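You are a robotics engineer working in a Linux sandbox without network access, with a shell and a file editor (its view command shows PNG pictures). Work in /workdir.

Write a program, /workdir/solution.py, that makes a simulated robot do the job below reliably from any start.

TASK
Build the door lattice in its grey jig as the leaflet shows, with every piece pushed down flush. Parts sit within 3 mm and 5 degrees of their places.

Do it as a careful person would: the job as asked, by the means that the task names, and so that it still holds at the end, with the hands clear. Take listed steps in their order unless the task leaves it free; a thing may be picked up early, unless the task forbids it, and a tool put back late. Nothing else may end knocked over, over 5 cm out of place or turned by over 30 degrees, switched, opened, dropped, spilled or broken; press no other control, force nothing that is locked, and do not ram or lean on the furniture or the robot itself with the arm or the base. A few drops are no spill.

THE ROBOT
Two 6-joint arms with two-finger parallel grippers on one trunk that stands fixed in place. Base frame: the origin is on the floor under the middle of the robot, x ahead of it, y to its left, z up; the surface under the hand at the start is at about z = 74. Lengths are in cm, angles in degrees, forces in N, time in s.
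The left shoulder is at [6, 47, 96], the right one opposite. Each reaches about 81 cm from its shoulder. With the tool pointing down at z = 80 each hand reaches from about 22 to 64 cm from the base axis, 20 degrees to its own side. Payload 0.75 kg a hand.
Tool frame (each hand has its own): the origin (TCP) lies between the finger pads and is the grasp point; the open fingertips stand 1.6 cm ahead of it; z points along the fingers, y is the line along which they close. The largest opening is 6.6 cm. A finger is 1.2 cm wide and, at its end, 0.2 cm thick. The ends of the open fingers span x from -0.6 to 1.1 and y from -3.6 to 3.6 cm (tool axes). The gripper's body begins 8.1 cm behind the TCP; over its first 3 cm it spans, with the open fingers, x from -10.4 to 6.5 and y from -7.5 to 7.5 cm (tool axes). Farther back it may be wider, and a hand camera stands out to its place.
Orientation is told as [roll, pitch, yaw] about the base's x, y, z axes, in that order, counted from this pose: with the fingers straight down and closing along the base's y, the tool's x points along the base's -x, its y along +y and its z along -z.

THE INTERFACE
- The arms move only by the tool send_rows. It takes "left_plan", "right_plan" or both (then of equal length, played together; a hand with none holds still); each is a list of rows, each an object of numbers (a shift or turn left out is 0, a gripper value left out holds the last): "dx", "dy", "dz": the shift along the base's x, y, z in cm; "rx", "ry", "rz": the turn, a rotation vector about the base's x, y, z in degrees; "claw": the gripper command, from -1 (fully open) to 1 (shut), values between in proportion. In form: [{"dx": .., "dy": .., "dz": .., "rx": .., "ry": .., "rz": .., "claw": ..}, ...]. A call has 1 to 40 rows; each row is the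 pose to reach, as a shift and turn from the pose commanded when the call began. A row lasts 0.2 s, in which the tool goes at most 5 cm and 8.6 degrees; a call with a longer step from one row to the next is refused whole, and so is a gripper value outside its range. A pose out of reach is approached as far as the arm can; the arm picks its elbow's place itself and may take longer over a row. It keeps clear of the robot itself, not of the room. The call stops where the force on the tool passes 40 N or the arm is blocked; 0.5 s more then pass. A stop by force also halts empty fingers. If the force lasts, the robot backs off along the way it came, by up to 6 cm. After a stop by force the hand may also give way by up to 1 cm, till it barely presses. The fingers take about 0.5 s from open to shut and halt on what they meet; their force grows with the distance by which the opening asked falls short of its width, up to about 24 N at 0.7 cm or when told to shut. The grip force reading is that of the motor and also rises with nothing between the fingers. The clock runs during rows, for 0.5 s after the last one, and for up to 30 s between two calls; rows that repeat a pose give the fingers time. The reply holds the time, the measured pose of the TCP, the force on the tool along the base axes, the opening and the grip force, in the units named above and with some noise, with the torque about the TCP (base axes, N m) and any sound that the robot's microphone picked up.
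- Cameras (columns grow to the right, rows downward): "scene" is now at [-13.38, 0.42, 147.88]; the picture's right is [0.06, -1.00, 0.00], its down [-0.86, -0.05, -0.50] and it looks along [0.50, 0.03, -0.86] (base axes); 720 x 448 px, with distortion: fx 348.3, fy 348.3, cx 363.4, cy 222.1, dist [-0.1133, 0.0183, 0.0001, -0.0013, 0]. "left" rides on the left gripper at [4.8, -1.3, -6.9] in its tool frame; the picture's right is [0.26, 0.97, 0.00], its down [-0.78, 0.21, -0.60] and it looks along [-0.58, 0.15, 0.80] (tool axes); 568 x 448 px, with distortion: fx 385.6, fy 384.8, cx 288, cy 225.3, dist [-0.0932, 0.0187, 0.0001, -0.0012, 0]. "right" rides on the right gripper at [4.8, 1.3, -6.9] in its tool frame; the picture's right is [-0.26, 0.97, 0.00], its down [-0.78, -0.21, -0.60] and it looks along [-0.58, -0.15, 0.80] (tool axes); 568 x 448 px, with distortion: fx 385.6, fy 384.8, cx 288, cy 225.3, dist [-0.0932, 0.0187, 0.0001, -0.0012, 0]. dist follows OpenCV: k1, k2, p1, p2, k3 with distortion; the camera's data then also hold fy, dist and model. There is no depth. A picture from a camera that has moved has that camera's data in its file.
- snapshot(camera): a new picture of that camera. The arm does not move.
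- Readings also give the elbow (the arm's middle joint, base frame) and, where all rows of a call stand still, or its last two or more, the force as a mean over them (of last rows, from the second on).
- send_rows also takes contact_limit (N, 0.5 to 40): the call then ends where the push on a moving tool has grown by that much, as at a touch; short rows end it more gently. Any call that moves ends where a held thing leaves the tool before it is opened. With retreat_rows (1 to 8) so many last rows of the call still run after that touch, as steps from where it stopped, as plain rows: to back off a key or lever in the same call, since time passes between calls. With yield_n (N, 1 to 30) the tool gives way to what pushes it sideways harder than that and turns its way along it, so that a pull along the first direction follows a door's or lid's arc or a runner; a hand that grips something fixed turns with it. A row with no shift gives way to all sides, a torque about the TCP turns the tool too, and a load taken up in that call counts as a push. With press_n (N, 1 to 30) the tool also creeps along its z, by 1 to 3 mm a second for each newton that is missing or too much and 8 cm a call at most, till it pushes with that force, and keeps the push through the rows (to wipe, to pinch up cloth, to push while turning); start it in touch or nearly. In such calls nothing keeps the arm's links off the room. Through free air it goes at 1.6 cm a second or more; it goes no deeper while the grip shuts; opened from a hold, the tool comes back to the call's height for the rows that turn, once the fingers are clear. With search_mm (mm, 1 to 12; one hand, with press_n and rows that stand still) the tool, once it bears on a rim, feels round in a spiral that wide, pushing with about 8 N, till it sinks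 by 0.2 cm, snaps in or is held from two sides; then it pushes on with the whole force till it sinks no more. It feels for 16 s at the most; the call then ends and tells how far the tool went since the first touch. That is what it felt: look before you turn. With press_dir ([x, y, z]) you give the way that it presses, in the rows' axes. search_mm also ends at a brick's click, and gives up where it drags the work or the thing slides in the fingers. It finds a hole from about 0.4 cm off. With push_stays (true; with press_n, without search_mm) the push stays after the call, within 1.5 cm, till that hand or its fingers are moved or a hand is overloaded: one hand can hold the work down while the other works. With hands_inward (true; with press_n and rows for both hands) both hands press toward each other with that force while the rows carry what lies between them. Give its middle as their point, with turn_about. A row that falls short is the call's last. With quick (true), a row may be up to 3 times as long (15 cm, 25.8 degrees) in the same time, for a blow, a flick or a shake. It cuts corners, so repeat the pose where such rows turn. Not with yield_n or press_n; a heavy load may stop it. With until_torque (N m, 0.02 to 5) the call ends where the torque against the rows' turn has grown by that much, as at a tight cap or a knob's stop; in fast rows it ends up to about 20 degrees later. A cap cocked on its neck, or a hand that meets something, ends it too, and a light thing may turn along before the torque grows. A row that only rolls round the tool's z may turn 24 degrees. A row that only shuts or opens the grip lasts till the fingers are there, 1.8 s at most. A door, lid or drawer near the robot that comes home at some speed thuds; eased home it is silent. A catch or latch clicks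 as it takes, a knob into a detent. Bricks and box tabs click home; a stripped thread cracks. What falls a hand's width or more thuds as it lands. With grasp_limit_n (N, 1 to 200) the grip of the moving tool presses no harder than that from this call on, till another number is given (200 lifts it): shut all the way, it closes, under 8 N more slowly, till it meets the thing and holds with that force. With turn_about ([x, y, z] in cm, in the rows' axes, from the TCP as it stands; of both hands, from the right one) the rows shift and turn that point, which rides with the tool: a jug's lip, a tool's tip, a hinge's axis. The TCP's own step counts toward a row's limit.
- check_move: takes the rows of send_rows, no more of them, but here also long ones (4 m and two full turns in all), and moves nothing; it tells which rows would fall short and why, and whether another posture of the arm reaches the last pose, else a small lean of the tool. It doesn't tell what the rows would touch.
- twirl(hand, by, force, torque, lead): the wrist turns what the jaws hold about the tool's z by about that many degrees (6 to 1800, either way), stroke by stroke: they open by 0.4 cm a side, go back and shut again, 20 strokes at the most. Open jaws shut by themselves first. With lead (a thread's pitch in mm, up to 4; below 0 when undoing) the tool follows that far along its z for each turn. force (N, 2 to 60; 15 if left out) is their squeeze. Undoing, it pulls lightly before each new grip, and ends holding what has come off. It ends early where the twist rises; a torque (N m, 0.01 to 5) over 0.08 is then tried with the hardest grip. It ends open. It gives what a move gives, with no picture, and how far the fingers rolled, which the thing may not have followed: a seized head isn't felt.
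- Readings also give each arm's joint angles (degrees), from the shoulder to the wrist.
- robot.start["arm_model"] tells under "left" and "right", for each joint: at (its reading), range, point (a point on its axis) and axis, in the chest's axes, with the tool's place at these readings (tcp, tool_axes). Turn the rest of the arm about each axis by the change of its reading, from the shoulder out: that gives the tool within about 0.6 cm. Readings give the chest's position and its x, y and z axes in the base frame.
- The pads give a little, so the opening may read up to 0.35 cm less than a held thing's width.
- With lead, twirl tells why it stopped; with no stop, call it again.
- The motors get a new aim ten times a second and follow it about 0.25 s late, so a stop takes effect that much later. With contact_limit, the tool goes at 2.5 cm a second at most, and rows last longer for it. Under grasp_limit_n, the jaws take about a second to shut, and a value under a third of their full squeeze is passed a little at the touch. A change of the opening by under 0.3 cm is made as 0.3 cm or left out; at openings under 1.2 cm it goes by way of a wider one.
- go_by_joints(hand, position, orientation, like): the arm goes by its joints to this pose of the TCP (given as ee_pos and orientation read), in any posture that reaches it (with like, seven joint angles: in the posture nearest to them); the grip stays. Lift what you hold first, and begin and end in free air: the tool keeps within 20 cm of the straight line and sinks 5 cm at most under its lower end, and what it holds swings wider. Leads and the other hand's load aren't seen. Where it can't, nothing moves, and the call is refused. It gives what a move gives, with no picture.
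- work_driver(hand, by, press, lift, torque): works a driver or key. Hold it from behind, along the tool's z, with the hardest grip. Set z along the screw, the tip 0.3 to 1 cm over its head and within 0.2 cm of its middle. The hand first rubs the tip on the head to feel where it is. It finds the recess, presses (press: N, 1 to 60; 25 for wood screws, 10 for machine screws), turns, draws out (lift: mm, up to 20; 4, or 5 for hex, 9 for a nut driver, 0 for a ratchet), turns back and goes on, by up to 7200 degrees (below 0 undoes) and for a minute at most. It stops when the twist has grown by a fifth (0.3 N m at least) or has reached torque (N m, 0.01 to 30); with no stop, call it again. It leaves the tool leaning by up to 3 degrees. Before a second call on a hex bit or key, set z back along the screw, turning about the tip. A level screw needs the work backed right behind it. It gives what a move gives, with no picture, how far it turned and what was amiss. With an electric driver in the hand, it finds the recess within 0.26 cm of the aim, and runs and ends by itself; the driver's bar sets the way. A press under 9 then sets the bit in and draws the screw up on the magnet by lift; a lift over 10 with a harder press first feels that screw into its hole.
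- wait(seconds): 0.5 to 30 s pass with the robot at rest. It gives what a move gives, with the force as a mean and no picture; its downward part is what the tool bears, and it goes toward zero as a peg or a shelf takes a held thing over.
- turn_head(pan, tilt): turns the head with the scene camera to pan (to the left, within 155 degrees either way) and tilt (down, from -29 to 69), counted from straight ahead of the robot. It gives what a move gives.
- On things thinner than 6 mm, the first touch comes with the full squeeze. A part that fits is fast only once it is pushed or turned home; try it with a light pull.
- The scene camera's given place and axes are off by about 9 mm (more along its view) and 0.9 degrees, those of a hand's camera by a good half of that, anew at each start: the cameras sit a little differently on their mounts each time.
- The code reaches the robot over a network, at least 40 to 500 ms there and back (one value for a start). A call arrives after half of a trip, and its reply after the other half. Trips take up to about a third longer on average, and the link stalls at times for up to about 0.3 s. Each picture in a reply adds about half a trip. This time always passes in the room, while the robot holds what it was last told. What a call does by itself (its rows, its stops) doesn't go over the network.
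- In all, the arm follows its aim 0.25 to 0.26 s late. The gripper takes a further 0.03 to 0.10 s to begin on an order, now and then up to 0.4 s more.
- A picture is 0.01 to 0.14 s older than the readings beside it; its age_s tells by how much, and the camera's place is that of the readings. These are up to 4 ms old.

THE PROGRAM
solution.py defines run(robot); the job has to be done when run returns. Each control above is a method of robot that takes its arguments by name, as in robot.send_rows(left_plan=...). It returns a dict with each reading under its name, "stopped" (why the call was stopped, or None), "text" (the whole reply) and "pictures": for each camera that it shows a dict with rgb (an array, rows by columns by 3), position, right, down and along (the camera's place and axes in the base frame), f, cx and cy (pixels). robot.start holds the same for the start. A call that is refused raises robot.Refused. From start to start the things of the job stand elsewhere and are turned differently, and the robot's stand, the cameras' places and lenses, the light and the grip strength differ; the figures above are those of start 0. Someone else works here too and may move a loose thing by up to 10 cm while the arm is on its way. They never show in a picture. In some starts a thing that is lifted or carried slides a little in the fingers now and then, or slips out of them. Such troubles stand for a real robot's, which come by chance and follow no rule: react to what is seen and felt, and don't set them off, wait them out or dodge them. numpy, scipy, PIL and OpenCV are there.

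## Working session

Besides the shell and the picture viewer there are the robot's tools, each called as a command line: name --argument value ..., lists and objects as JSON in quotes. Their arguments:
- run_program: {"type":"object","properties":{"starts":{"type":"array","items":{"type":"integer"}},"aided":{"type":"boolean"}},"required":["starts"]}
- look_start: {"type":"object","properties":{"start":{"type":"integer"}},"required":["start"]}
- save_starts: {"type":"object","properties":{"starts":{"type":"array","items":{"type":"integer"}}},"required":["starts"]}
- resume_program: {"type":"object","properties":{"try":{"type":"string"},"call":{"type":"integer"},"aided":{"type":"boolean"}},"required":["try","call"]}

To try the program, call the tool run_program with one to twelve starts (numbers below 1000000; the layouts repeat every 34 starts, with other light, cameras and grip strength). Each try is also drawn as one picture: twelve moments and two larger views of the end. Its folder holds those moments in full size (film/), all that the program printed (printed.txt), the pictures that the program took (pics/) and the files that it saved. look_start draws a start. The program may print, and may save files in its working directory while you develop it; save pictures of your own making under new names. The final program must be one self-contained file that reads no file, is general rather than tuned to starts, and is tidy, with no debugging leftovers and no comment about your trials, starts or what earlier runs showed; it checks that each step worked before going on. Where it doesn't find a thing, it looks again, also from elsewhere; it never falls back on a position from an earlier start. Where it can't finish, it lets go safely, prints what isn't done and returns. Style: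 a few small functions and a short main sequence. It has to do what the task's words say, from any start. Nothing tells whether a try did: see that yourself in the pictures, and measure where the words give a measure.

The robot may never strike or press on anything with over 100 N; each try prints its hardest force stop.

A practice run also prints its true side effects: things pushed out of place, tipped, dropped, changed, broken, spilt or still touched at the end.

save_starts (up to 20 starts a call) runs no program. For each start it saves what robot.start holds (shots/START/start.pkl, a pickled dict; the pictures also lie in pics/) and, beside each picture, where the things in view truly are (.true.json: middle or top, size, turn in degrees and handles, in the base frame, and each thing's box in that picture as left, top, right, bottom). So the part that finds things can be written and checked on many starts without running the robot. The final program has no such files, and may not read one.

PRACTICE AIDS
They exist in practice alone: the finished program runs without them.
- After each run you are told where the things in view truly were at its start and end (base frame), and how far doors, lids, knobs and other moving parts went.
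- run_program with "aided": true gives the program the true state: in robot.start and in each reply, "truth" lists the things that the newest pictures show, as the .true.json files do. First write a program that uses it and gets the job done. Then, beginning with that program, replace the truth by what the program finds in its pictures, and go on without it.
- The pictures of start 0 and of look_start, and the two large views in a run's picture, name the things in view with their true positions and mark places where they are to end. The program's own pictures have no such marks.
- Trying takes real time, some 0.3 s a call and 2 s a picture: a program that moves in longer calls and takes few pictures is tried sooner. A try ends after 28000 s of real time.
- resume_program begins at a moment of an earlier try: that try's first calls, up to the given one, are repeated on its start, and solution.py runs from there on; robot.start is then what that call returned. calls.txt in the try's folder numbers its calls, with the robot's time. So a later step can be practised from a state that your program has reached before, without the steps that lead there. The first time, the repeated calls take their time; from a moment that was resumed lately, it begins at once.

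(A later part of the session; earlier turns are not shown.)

```bash
cd /workdir && cat src/70_moves.py src/80_main.py
```

```text
# ------------------------------------------------------------------------------------ handling a piece

PADS = pose(*TIP - (0, 0, 0.5))
SLIDE = np.array([0.3, 0.05, 0.3, 0.2, 3, 0.2])
KEEP_OFF = Shape('robot', [box(-2.3, 2.3, -3, 3, -3, 3)])


def locate_slid(views, things, shape, pads):
    """The best fit of a held shape, and its score. A slide must fit clearly better; more so one into the hand."""
    def doubt(slide):
        return min(0.35 * norm(slide), 0.12) + 0.3 * max(-slide[2] - 0.15, 0)

    fits = [locate(views, things, shape, [pads], SLIDE * k) for k in (1, 3)]
    fits.append(fit_shape(views, things, shape, pads, SLIDE, (3, 2, 2)))
    return max(((at, share - doubt((inv(pads) @ at)[:3, 3])) for at, share in fits), key=lambda fit: fit[1])


class Grip:
    """A piece in a hand, on its way to the goal of a leg."""

    def __init__(self, bench, piece, leg):
        self.bench, self.piece, self.arm, self.hold = bench, piece, leg.arm, leg.hold
        self.turn, self.goal, self.held = leg.turn, leg.goal, inv(leg.hold.tool)
        self.place, self.push, self.aim_off = {}, dict(ahead=0, left=0, down=0), np.zeros(3)
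        self.worked_in = False

    def backed(self, tool, by):
        """A pose of the tool, drawn back from the side on which it holds the piece."""
        return pose(*by * (tool @ self.held @ self.hold.side)[:3, 2]) @ tool

    def thread(self, grasp):
        """Leads a finger into the lap, as the hand's camera shows it, on the slant of its back; gives the grasp."""
        arm, piece = self.arm, self.piece
        arm.rest()
        view = arm.snapshot()
        at, share = locate([view], self.bench.things(piece), piece.shape, [piece.at], piece.spread(0.2, 0.12, 0.12))
        print('    thread', piece.name, round(share, 2), six(inv(piece.at) @ at), six(at))  # DEBUG
        keep(piece.name, [view], self.bench.things(piece) + [(piece.shape, at)])  # DEBUG
        outward = (grasp @ self.held)[:3, 0]
        if share > 0.55:
            grasp = pose(*outward * (outward @ (at - piece.at)[:3, 3])) @ grasp
        entry = pose(*0.05 * outward) @ grasp
        arm.settle(self.backed(entry, 1.1), (0.25, 0.08, 0.2), tries=7)
        arm.move(self.backed(entry, 0.45), pose(*0.15 * outward) @ grasp, pace=0.15)
        print('      threaded', six(inv(arm.tool()) @ grasp), arm.opening)  # DEBUG
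        return grasp

    def close(self, source):
        """Closes the fingers on the piece."""
        arm, hold = self.arm, self.hold
        grasp = source @ self.turn @ hold.tool
        arm.move(arm.above(4), self.backed(grasp, max(CARRY_LEVEL + 1 - source[2, 3], 4)), self.backed(grasp, 2),
                 opening=hold.span + hold.gap)
        arm.settle(self.backed(grasp, 1.3), 0.2)
        if hold.is_tight:
            grasp = self.thread(grasp)
        else:
            arm.move(grasp, pace=0.2)
        arm.grip(0, rows=5, grasp_limit_n=200)
        self.held = pose(*six(inv(arm.tool()) @ grasp) * [1, 0, 1, 0, 1, 0]) @ self.held
        print('      gripped', arm.opening, six(inv(arm.tool()) @ grasp))  # DEBUG
        self.check()

    def lift(self):
        """Lifts the piece clear of what it lies on; where it may bind, the other hand holds the lattice down."""
        arm, piece, helper = self.arm, self.piece, self.bench.other(self.arm)
        self.follow()
        binds = self.worked_in or piece.may_bind()
        piece.fumbled |= binds
        if binds and hold_down(helper, arm, piece):
            arm.move(raised(arm.tool(), max(CARRY_LEVEL - piece.at[2, 3], 1.5)), pace=0.3)
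            helper.move(helper.tool() @ pose(z=-6), pace=0.7)
            self.bench.park(helper)
        elif piece.at[2, 3] < CARRY_LEVEL - 1:
            arm.move(raised(arm.tool(), 1), pace=0.3)
        self.worked_in = False
        self.follow()

    def holds_it(self):
        return -0.3 < self.arm.opening - self.hold.span < 0.15

    def check(self):
        if not self.holds_it():
            raise Trouble(f'{self.piece.name} is not in the fingers')

    def bring(self):
        """Carries the piece above its goal; gives whether the hand can set it there."""
        self.lift()
        arm, above = self.arm, raised(self.goal, CARRY_LEVEL - self.goal[2, 3]) @ inv(self.held)
        extra = 0 if norm(change(arm.tool(), above)[:2]) < 1.5 else 3 if self.piece.is_bar else 1
        rise = max(CARRY_LEVEL + extra - (arm.tool() @ self.held)[2, 3], 0)
        arm.move(raised(arm.tool(), rise), raised(above, extra), above)
        return (self.sight() or not self.piece.is_bar) and self.reaches()

    def reaches(self, dip=0.0):
        """Whether the hand, as it now holds the piece, could set it at its goal with the far end dipped so much."""
        tool = raised(self.goal @ askew(self.piece, tilt=-dip), 0.8) @ inv(self.held)
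        return room(self.arm, pose(*0.25 * self.arm.inward(tool)) @ tool) > -0.5

    def sight(self):
        """Sees with both cameras how the piece lies in the fingers, between which it may slide and pivot."""
        bench, piece, watcher = self.bench, self.piece, self.bench.other(self.arm)
        self.check()
        hidden_along = (pose(rz=12 * watcher.sign * self.hold.in_lap) @ self.goal)[:3, 0]
        bench.watch(watcher, self.goal[:3, 3] + (0, 0, 1.5), 33, hidden_along if piece.kind == 'strip' else None)
        self.follow()
        views = [bench.look(arm, piece) for arm in (watcher, self.arm)]
        self.check()
        pads, between = views[1].at @ inv(self.arm.camera) @ PADS, inv(PADS) @ self.held
        at, share = locate_slid(views, bench.things(piece), piece.shape.moved(between), pads)
        seen = share > (0.44 if piece.is_bar else 0.33)
        print('    sight', piece.name, round(share, 2), six(inv(pads) @ at), six(at @ between))  # DEBUG
        keep(piece.name, views, bench.things(piece) + [(piece.shape, at @ between)])  # DEBUG
        if seen:
            self.held = inv(self.arm.tool()) @ at @ between
            self.follow()
        return seen

    def follow(self):
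        self.piece.at = self.arm.tool() @ self.held

    def tool(self):
        side = self.hold.side
        return pose(*self.aim_off) @ self.goal @ side @ askew(self.piece, **self.place) @ inv(self.held @ side)

    def is_last(self):
        return norm((self.goal - self.piece.place)[:3, 3]) < 0.01

    def miss(self):
        """The pose of the piece, as six numbers, seen from its goal."""
        return six(inv(self.goal) @ self.arm.tool() @ self.held)

    def is_astride(self):
        """Whether it holds the piece on the lattice, so near to its place that it need not be lifted."""
        limits = (0.7, 0.7, 2.2, 20, 10, 3) if self.piece.is_bar else (0.5, 0.5, 2.2, 12, 14, 6)
        return not self.piece.is_lower_bar and self.is_last() and (np.abs(self.miss()) < limits).all()

    def height(self):
        """How far the piece stands above its goal, at the fingers."""
        spot = inv(self.held) @ pose(*TIP)
        return (self.arm.tool() @ self.held @ spot - self.goal @ spot)[2, 3]

    def force(self):
        return self.goal[:3, :3] @ [self.push['ahead'], self.push['left'], -self.push['down']]

    def hover(self, **place):
        self.place, self.push, self.aim_off = place, dict(ahead=0, left=0, down=0), np.zeros(3)
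        self.aim_off = self.arm.settle(self.tool(), 0.15) * (1, 1, 0)

    def go(self, pace=0.15, **steps):
        """Steers the piece through places near its goal, and with pushes (N); gives its height."""
        way, forces = [], []
        for values in np.broadcast(*steps.values(), [0]):
            start, force = self.tool(), self.force()
            for name, value in zip(steps, values):
                (self.push if name in self.push else self.place)[name] = value
            rows = self.arm.path(start, self.tool(), pace, 1 + norm(self.force() - force) / 3)
            way += rows
            forces += list(np.linspace(force, self.force(), len(rows) + 1)[1:])
        self.arm.send(self.arm.led(way, forces))
        print('      go', *[f'{k}={np.array(v).round(2)}' for k, v in steps.items()], '->', six(inv(self.goal) @ self.arm.tool() @ self.held), round(self.height(), 2))  # DEBUG
        return self.height()

    def alight(self, up):
        """Lowers the piece to the mouth of its joints; if it lands beside it, it hops and comes down anew."""
        for hops in range(4):
            self.go(up=[2.3, up] if hops else min(self.height(), up), pace=0.1)
            stray = self.miss()[:2] - (self.place['along'] / 2, 0)
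            if norm(stray) < 0.17 or self.height() < 1.15:
                break
            self.aim_off -= 0.5 * self.goal[:3, :2] @ stray

    def work_down(self, level, press):
        """Pushes the piece down to a level; where it sticks, it is rubbed to and fro ever harder."""
        size, strokes = 0, np.array([[1, -1, 0, 0, 0], [0, 0, 1, -1, 0]])
        for _ in range(5):
            before = self.height()
            if before < level:
                break
            if self.go(up=max(before - 0.15, -0.1), down=press) > level and size:
                rub = min(0.5 * (size + 1), 2.2) * strokes
                self.go(along=0.2 * strokes[0], aside=0.2 * strokes[1], ahead=rub[0], left=rub[1], pace=0.1)
            size += self.height() > before - 0.1

    def centre(self):
        """Slides a bar sideways, with as much push as it takes, till it stands over the laps below."""
        for _ in range(7):
            if abs(self.miss()[1]) < 0.12:
                break
            self.go(up=self.height() - 0.15, down=3, left=self.push['left'] - 1.3 * np.sign(self.miss()[1]))
        self.ease()

    def push_in(self):
        """Pushes a bar halfway home while the fingers still keep it from rolling."""
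        for press in (3, 7, 12, 17, 22):
            if self.go(up=self.height() - 0.2, down=press) < 0.85:
                break
        self.ease()

    def ease(self):
        self.go(up=self.height() - 0.1, ahead=0, left=0, down=0)

    def loosen(self):
        self.arm.grip(self.hold.span + 0.22)

    def shake_down(self):
        """Pushes the loose bar from side to side between the fingers, so that it drops where it fits."""
        self.go(up=0.3 - carry(self.goal @ inv(self.held), TIP)[2] + 0.48 * abs(self.hold.tool[2, 0]),
                aside=[0, 0.4, -0.4, 0.35, -0.35, 0], swing=[0, 0, 0, 0.2, 0.2, 0], pace=0.18)

    def let_go(self):
        self.arm.grip(self.hold.span + (0.2 if self.hold.is_tight else 0.5))
        self.arm.move(self.backed(self.arm.tool(), 2.5), pace=0.4)


def set_down(grip):
    grip.bring()
    grip.hover(up=0.4)
    grip.go(up=-0.15, pace=0.1)
    grip.piece.at = grip.goal


def seat_lower_bar(grip):
    """The left end drops in first; the bar is pushed home against it, and the other end follows."""
    left = np.sign(grip.goal[1, 0])
    grip.hover(along=-0.25 * left, up=1.2)
    grip.loosen()
    grip.shake_down()
    grip.arm.grip(0, rows=5, grasp_limit_n=5)
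    grip.go(along=[0.4 * left, 0.1 * left])
    grip.loosen()
    grip.shake_down()


def seat_far_bar(grip):
    """Held by one end, the bar feels for the far pocket first, then for the near one."""
    grip.hover(along=0.3, up=1.5, tilt=-0.2)
    grip.go(up=1.4, swing=[0, 0.7, -0.7, 0.4, 0], tilt=[-0.9, -1.0, -1.2, -FAR_DIP, -FAR_DIP], pace=0.05)
    grip.go(along=-0.35, up=1.3, tilt=-1.3)
    for _ in range(4):
        if grip.go(up=0.3, tilt=-0.3, aside=[0, 0.6, -0.6, 0], swing=[0, -0.6, 0.6, 0]) < 0.25:
            break


def seat_upper_bar(grip):
    """The laps feel for those of the lower bars. To try anew the bar is barely lifted, as these may cling to it."""
    grip.hover(up=min(grip.height() + 0.3, 1.9))
    grip.work_down(1.35, press=3)
    grip.centre()


def seat_in_cell(grip):
    """The piece is rubbed till it sinks into the mouth of its joints; held aslant, it dips its far end in first."""
    slant = min(grip.hold.lean / 20, 1) * grip.hold.by_end
    dip = next((slant * dip for dip in (0.3, 0.2, 0.1) if grip.reaches(slant * dip + 0.2)), 0)
    grip.hover(along=0.1 * slant, up=np.clip(grip.height() + 0.6, 1.3, 2.0 + dip), tilt=-dip)
    grip.alight(1.15 + dip)
    grip.go(along=0, up=1.05, pace=0.1)
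    grip.work_down(1.3, press=2)
    grip.ease()


def insert(grip):
    """Brings a piece into its joints; gives whether it may be let go there.

    An upper strip that reaches into its cell is rather let go than lifted, as the lower one may cling to it."""
    piece = grip.piece
    for _ in range(3):
        clings = piece.is_upper_strip and piece.may_bind()
        if clings and grip.worked_in and piece.misfit()[1].min() < 0.9:
            break
        if not (grip.is_astride() and grip.reaches() or not clings and grip.bring()):
            break
        if piece.is_lower_bar:
            (seat_far_bar if grip.hold.in_lap else seat_lower_bar)(grip)
            if grip.hold.in_lap and grip.height() > 0.6:
                continue
            piece.at = grip.goal
            return True
        grip.worked_in = True
        (seat_upper_bar if piece.is_bar else seat_in_cell)(grip)
        grip.sight()
        if piece.has_entered() and not piece.may_topple():
            if piece.is_bar:
                grip.push_in()
            return True
    return grip.is_astride() and (piece.is_bar or piece.has_entered() or clings and grip.worked_in)


def put_aside(grip):
    """Sets a piece that has shifted in the fingers down on the mat, to be taken anew; level, if the hand can."""
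    def awkward(goal):
        return effort(grip.arm, goal @ inv(grip.held))

    grip.lift()
    grip.arm.recover()
    grip.bench.park(grip.bench.other(grip.arm))
    goals = stopovers(grip.bench, grip.piece, grip.hold.roll, range(0, 360, 45))
    if min(map(awkward, goals)) == np.inf:
        goals = [goal @ grip.hold.tool @ grip.held for goal in goals]
    grip.goal = min(goals, key=awkward)
    set_down(grip)


def hand_over(giver):
    """The other hand takes a fallen piece from its next side, a quarter turn nearer to upright; gives its grip."""
    bench, piece = giver.bench, giver.piece
    giver.bring()
    busy = piece.at @ pose(carry(inv(giver.held), TIP)[0])
    leg = cheapest(piece, onward_legs(bench, [bench.other(giver.arm)], piece, next_roll(giver.hold.roll), piece.at,
                                      [(KEEP_OFF, busy)]))
    if not leg:
        raise Trouble(f'the other hand does not reach {piece.name}')
    taker = Grip(bench, piece, leg)
    try:
        taker.close(piece.at)
    except Trouble:
        taker.let_go()
        raise
    giver.let_go()
    bench.park(giver.arm)
    return taker


def carry_piece(bench, piece):
    """Takes a piece one leg nearer to its place."""
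    roll, others = piece.roll(), bench.things(piece)
    meeting = roll and cheapest(piece, meeting_legs(bench, piece, roll))
    leg = meeting or cheapest(piece, onward_legs(bench, bench.arms, piece, roll, piece.untwisted(), others))
    if not leg:
        return shove(bench, piece)
    if not bench.confirm(piece, leg.arm) or piece.roll() != roll:
        return
    grip, placed = Grip(bench, piece, leg), False
    try:
        grip.close(piece.untwisted())
        checkpoint(piece.name + ' held', bench, grip)  # DEBUG
        if meeting:
            grip = hand_over(grip)
        if not grip.is_last():
            set_down(grip)
        elif insert(grip):
            placed = True
        else:
            put_aside(grip)
    except Trouble:
        grip.follow()
        if not grip.holds_it() or piece.may_bind():
            raise
        put_aside(grip)
    grip.let_go()
    if placed:
        bench.inspect(piece)


# ------------------------------------------------------------------------------------ pushing flush

def pointers(arms, spot, yaws, best_yaw=0, margin=1.5):
    """The arms and tool poses that press on a spot with the lowest edge of the fingertips, the most upright first."""
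    ways = []
    for arm in arms:
        for lean in (0, 10, 15, 20, 25, 30, 35, 40, 44):
            for yaw in yaws:
                tool = hand_pose(spot, yaw, lean) @ pose(x=-0.48 * (lean > 0))
                least = min(room(arm, tool), room(arm, raised(tool, 2)))
                if least > margin:
                    ways.append((lean / 10 + 8 / least + abs((yaw - best_yaw + 90) % 180 - 90) / 200, arm, tool))
    return [way[1:] for way in sorted(ways, key=lambda way: way[0])]


def shoves(piece):
    """Spots behind the ends of a piece, each with a way along the jig's walls that leads out to the free mat."""
    middle, half = piece.at[:3, 3], piece.thickness() / 2
    for end in sorted(carry(piece.at, piece.ends), key=lambda end: -end[0]):
        back = pose(*end, rz=np.clip(90 * np.round(heading(end - middle) / 90), -90, 90))
        ahead = -back[:3, 0]
        out = 18 - 6 * ahead[0] - (2 * middle - end) @ ahead if np.abs(middle[:2]).max() > 13 else 0
        ups, asides = np.linspace(0.1 - half, half - 0.15, 3), (0, 0.5, -0.5, 0.9, -0.9)
        for length, up, aside in product((max(out, 5), 4), ups, asides):
            yield carry(back, (0.7 + half, aside, up)), length * ahead


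def shove_paths(bench, piece):
    """Arms, and ways for their fingertips, that would meet the piece from behind and nothing else."""
    itself, others = [(piece.shape, piece.at)], bench.things(piece)
    for spot, way in shoves(piece):
        for arm, tool in pointers(bench.arms, spot, range(-90, 91, 30), heading(way) + 90)[:50]:
            steps = [pose(*share * way) @ tool for share in np.linspace(0, 1, int(norm(way)) + 2)]
            if (not clashes(itself, tool, 0) and any(clashes(itself, step, 0, -0.12) for step in steps[1:4]) and
                    all(room(arm, step) > 0 and not clashes(others, step, 0, 0.2) for step in steps)):
                yield arm, tool, way


def shove(bench, piece):
    """Where the fingers cannot get round a piece, their tips shove it to a better spot."""
    arm, tool, way = next(islice(shove_paths(bench, piece), piece.tried.count('shove'), None), (None,) * 3)
    if arm is None:
        raise Trouble(f'no hand reaches {piece.name}')
    piece.tried.append('shove')
    print(piece.name, arm.side, 'drag', carry(tool, TIP), way, six(tool @ DOWN)[3:], 0)  # DEBUG
    bench.park(bench.other(arm))
    arm.move(arm.above(4), raised(tool, 6), raised(tool, 3), opening=0)
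    arm.settle(raised(tool, 2.3), 0.12)
    arm.move(raised(tool, 0.9), pace=0.2)
    print('      dragging', change(raised(tool, 0.9), arm.tool()))  # DEBUG
    if change(tool, arm.tool())[2] > 1.3:
        raise Trouble(f'the fingers do not get behind {piece.name}')
    arm.move(tool, pace=0.2)
    arm.send(arm.led(arm.path(tool, pose(*way) @ tool, 0.4)), contact_limit=20)
    print('      dragged', change(pose(*way) @ tool, arm.tool()))  # DEBUG
    arm.move(pose(*-0.5 * unit(way)) @ raised(arm.tool(), 3), pace=0.5)
    piece.at, piece.lost = pose(*way - unit(way)) @ piece.at, True


def press(arm, tool, opening, height, forces):
    """Comes down with the fingertips on a piece of some height, and pushes ever harder toward a pose."""
    arm.move(arm.above(4), raised(tool, 3.3), opening=opening)
    arm.settle(raised(tool, height + 0.5), 0.12)
    for force in forces:
        way = arm.path(arm.tool(), raised(tool, max(height - 0.2, 0)), 0.15, 4)
        pushed = np.linalg.lstsq(arm.levers(way[-1]), arm.strain / SOFTNESS, rcond=None)[0]
        arm.send(arm.led(way, np.linspace(pushed, (0, 0, -force), len(way))))
        *stray, height = change(tool, arm.tool())[:3]
        print('      press', force, (arm.tool() - tool)[:3, 3])  # DEBUG
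        if force > 15 and height < 0.08 or force > 5 and norm(stray) > 0.35:
            break


def hold_down(helper, arm, piece):
    """Bears on a lower bar, as near to the middle as the other hand leaves room; gives whether it does."""
    busy = arm.body() + [(PALM, raised(arm.tool(), 3)), (piece.shape, piece.at)]
    points = np.linspace(*np.r_[PALM.edges, FINGER_SHADE.edges].transpose(1, 0, 2), 9).reshape(-1, 3)
    for x, y in sorted(product((-INNER, INNER, -OUTER), (1.5, 5, 8)), key=norm):
        for _, tool in pointers([helper], (x, y * helper.sign, FLOOR + HEIGHT), range(-90, 91, 15)):
            if not any(inside(busy, carry(raised(tool, up), points), 1.8).any() for up in (0, 3.3)):
                print('   hold down', helper.side, x, y, six(tool @ DOWN)[3:])  # DEBUG
                press(helper, tool, 0, 0.1, (2, 9, 22))
                return True
    print('   hold down: no room')  # DEBUG
    return False


def line_up(bench):
    """Nudges the lower bars to the left ends of their pockets, so that their laps stand in line."""
    bench.park(bench.arms[0])
    for bar in bench.pieces[:4]:
        for arm, tool in pointers(bench.arms[1:], (bar.place[0, 3], -12.7, 0.3), (0, 15, 30))[:1]:
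            if not clashes(bench.things()[len(BENCH):], tool, 0):
                arm.move(arm.above(3), raised(tool, 3), opening=0)
                arm.settle(tool, 0.12)
                arm.move(pose(y=1.1) @ tool, pace=0.15)
                print('   nudged', arm.tip())  # DEBUG
                arm.move(tool, raised(tool, 3), pace=0.3)


def push(bench, piece, spot, most):
    """One push on a spot of the piece's top, or as near to it as a hand can reach."""
    both_tips = piece.is_ring and not spot.any()
    for margin, share in product((1.5, 0), (1,) if piece.is_ring else (1, 0.92, 0.85, 0.65, 0.45)):
        top = share * spot + (0, 0, HEIGHT / 2)
        flush = carry(piece.place, top)
        for arm, tool in pointers(bench.arms, flush, (-45, 45) if both_tips else range(-90, 91, 15), margin=margin):
            print('   push', piece.name, arm.side, top, six(tool @ DOWN)[3:], most)  # DEBUG
            bench.park(bench.other(arm))
            height = max(carry(piece.aligned(), top)[2] - flush[2], 0.1)
            press(arm, tool, 4.2 * both_tips, height, (2, 9, 16, most, most))
            return arm.move(raised(tool, 3), pace=0.5)


def push_spots(piece):
    """Where to push next, as the piece then sits: first in the middle, then where it is highest or sticks."""
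    def heights():
        return piece.misfit()[1]

    def highest(out):
        return out * unit(piece.ends[heights().argmax()])

    if np.ptp(heights()) < 0.4 and (heights().mean() < 0.95 or not piece.is_upper_bar):
        yield highest(0.8 if piece.is_lower_strip else 0)
    if not piece.is_upper_bar:
        yield from (highest(OUTER if piece.is_bar else 2.2) for _ in range(5))
    for _ in range(2 * piece.is_upper_bar):
        joint = highest(OUTER)
        yield from (joint, -joint, 0 * joint)
        for _ in range(4):
            before = heights().sum()
            yield highest(INNER)
            if heights().sum() > before - 0.08:
                break


def push_home(bench, piece):
    """Pushes, ever harder, and looks in turn; gives False if the piece does not give way."""
    for turn, spot in enumerate(push_spots(piece)):
        push(bench, piece, spot, min(26 + 2 * turn, 32))
        bench.inspect(piece)
        if piece.lost or piece.is_flush() or not piece.has_entered():
            return True
    return False


# ------------------------------------------------------------------------------------ the job

ATTEMPTS = 12


def mend(bench, piece):
    """Pushes a piece down again if it has risen, and puts it back if it has gone; gives whether it had to."""
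    print('RISEN', piece.name, piece.misfit())  # DEBUG
    bench.inspect(piece)
    for turn in range(3):
        if piece.lost:
            bench.find(piece)
        if piece.is_flush():
            return turn > 0
        if not (piece.has_entered() or bench.pins(piece)):
            install(bench, piece)
        elif not push_home(bench, piece):
            break
    return True


def look_over(bench, pieces):
    """Looks over pieces that were put in, and sees to those that no longer show flush; gives whether all were."""
    def shows_flush(piece):
        guesses = [piece.at, raised(piece.at, 0.45)]
        return bench.measure(piece, views, guesses, piece.spread(0.05, 0.05, 0.2), 0.55) and piece.is_flush(0.2)

    try:
        views = bench.views(bench.pieces[0], np.zeros(3), 38)
        doubtful = [piece for piece in pieces if not shows_flush(piece)]
        return sum(mend(bench, piece) for piece in doubtful) == 0
    except Trouble as trouble:
        print(f'Looking over: {trouble}')
        bench.clear()
        return False


def install(bench, piece):
    """Does whatever the piece needs next, as the pictures show it, till it sits flush."""
    jammed = False
    for _ in range(ATTEMPTS):
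        try:
            if piece.lost:
                bench.find(piece)
            if piece.is_flush(0.28 if jammed else 0.17):
                return
            if piece.has_entered() and not jammed:
                jammed = not push_home(bench, piece)
                continue
            if piece.fumbled and not piece.may_bind():
                look_over(bench, bench.pieces[:bench.pieces.index(piece)])
            if piece is bench.pieces[4]:
                line_up(bench)
            jammed = piece.fumbled = False
            carry_piece(bench, piece)
        except Trouble as trouble:
            print(f'{piece.name}: {trouble}')
            piece.lost = piece.fumbled = True
            bench.clear()
    raise Impasse(f'{piece.name} does not go in')


def build(bench):
    try:
        for piece in bench.pieces:
            install(bench, piece)
            checkpoint(piece.name + ' done', bench)  # DEBUG
        for _ in range(3):
            if look_over(bench, bench.pieces):
                break
    finally:
        bench.clear()


def run(robot):
    bench = Bench(robot)
    try:
        bench.survey()
        build(bench)
    except (Trouble, Impasse) as trouble:
        print(f'Stopped: {trouble}.')
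    left = [piece.name for piece in bench.pieces if piece.lost or not piece.is_flush(0.28)]
    print(f'Not flush in the jig: {", ".join(left)}.' if left else 'All pieces sit flush in the jig.')
```

```bash
cd /workdir && python3 -m py_compile solution.py && echo compiles; echo "--- leftovers:"; grep -nE "DEBUG|checkpoint|keep\(|open\(|pickle|imwrite|imread|np\.load|truth|\.save\(" solution.py; echo "--- imports:"; grep -nE "^(import|from) " solution.py; echo "--- prints:"; grep -n "print(" solution.py; echo "--- words about trials:"; grep -niE "start [0-9]|trial|earlier run|run [0-9]" solution.py; ls runs | tail -14
```

```text
compiles
--- leftovers:
--- imports:
10:from contextlib import suppress
11:from functools import partial
12:from itertools import islice, product
14:import cv2
15:import numpy as np
16:from scipy.optimize import least_squares
17:from scipy.spatial.transform import Rotation
--- prints:
1736:        print(f'Looking over: {trouble}')
1760:            print(f'{piece.name}: {trouble}')
1783:        print(f'Stopped: {trouble}.')
1785:    print(f'Not flush in the jig: {", ".join(left)}.' if left else 'All pieces sit flush in the jig.')
--- words about trials:
074_start22
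074_start24
075_start1000
075_start1001
075_start1002
075_start1003
075_start1004
075_start1005
075_start1006
075_start1007
075_start1008
075_start1009
075_start1010
075_start1011
```

```bash
cd /workdir && for f in $(find runs -path '*075*' -name printed.txt | sort); do echo "== $f"; cut -c1-220 $f | sort | uniq -c | head -12; done
```

```text
== runs/075_start1000/printed.txt
      1 All pieces sit flush in the jig.
== runs/075_start1001/printed.txt
      1 All pieces sit flush in the jig.
== runs/075_start1002/printed.txt
      1 All pieces sit flush in the jig.
== runs/075_start1003/printed.txt
      1 All pieces sit flush in the jig.
== runs/075_start1004/printed.txt
      1 All pieces sit flush in the jig.
== runs/075_start1005/printed.txt
      1 All pieces sit flush in the jig.
      1 strip 6: the right arm was stopped
== runs/075_start1006/printed.txt
      1 All pieces sit flush in the jig.
== runs/075_start1007/printed.txt
      1 All pieces sit flush in the jig.
== runs/075_start1008/printed.txt
      1 All pieces sit flush in the jig.
== runs/075_start1009/printed.txt
      1 All pieces sit flush in the jig.
== runs/075_start1010/printed.txt
      1 All pieces sit flush in the jig.
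== runs/075_start1011/printed.txt
      1 Not flush in the jig: ring 1, ring 2, ring 3, ring 4.
      1 Stopped: ring 1 does not go in.
      9 ring 1: no hand reaches ring 1
```

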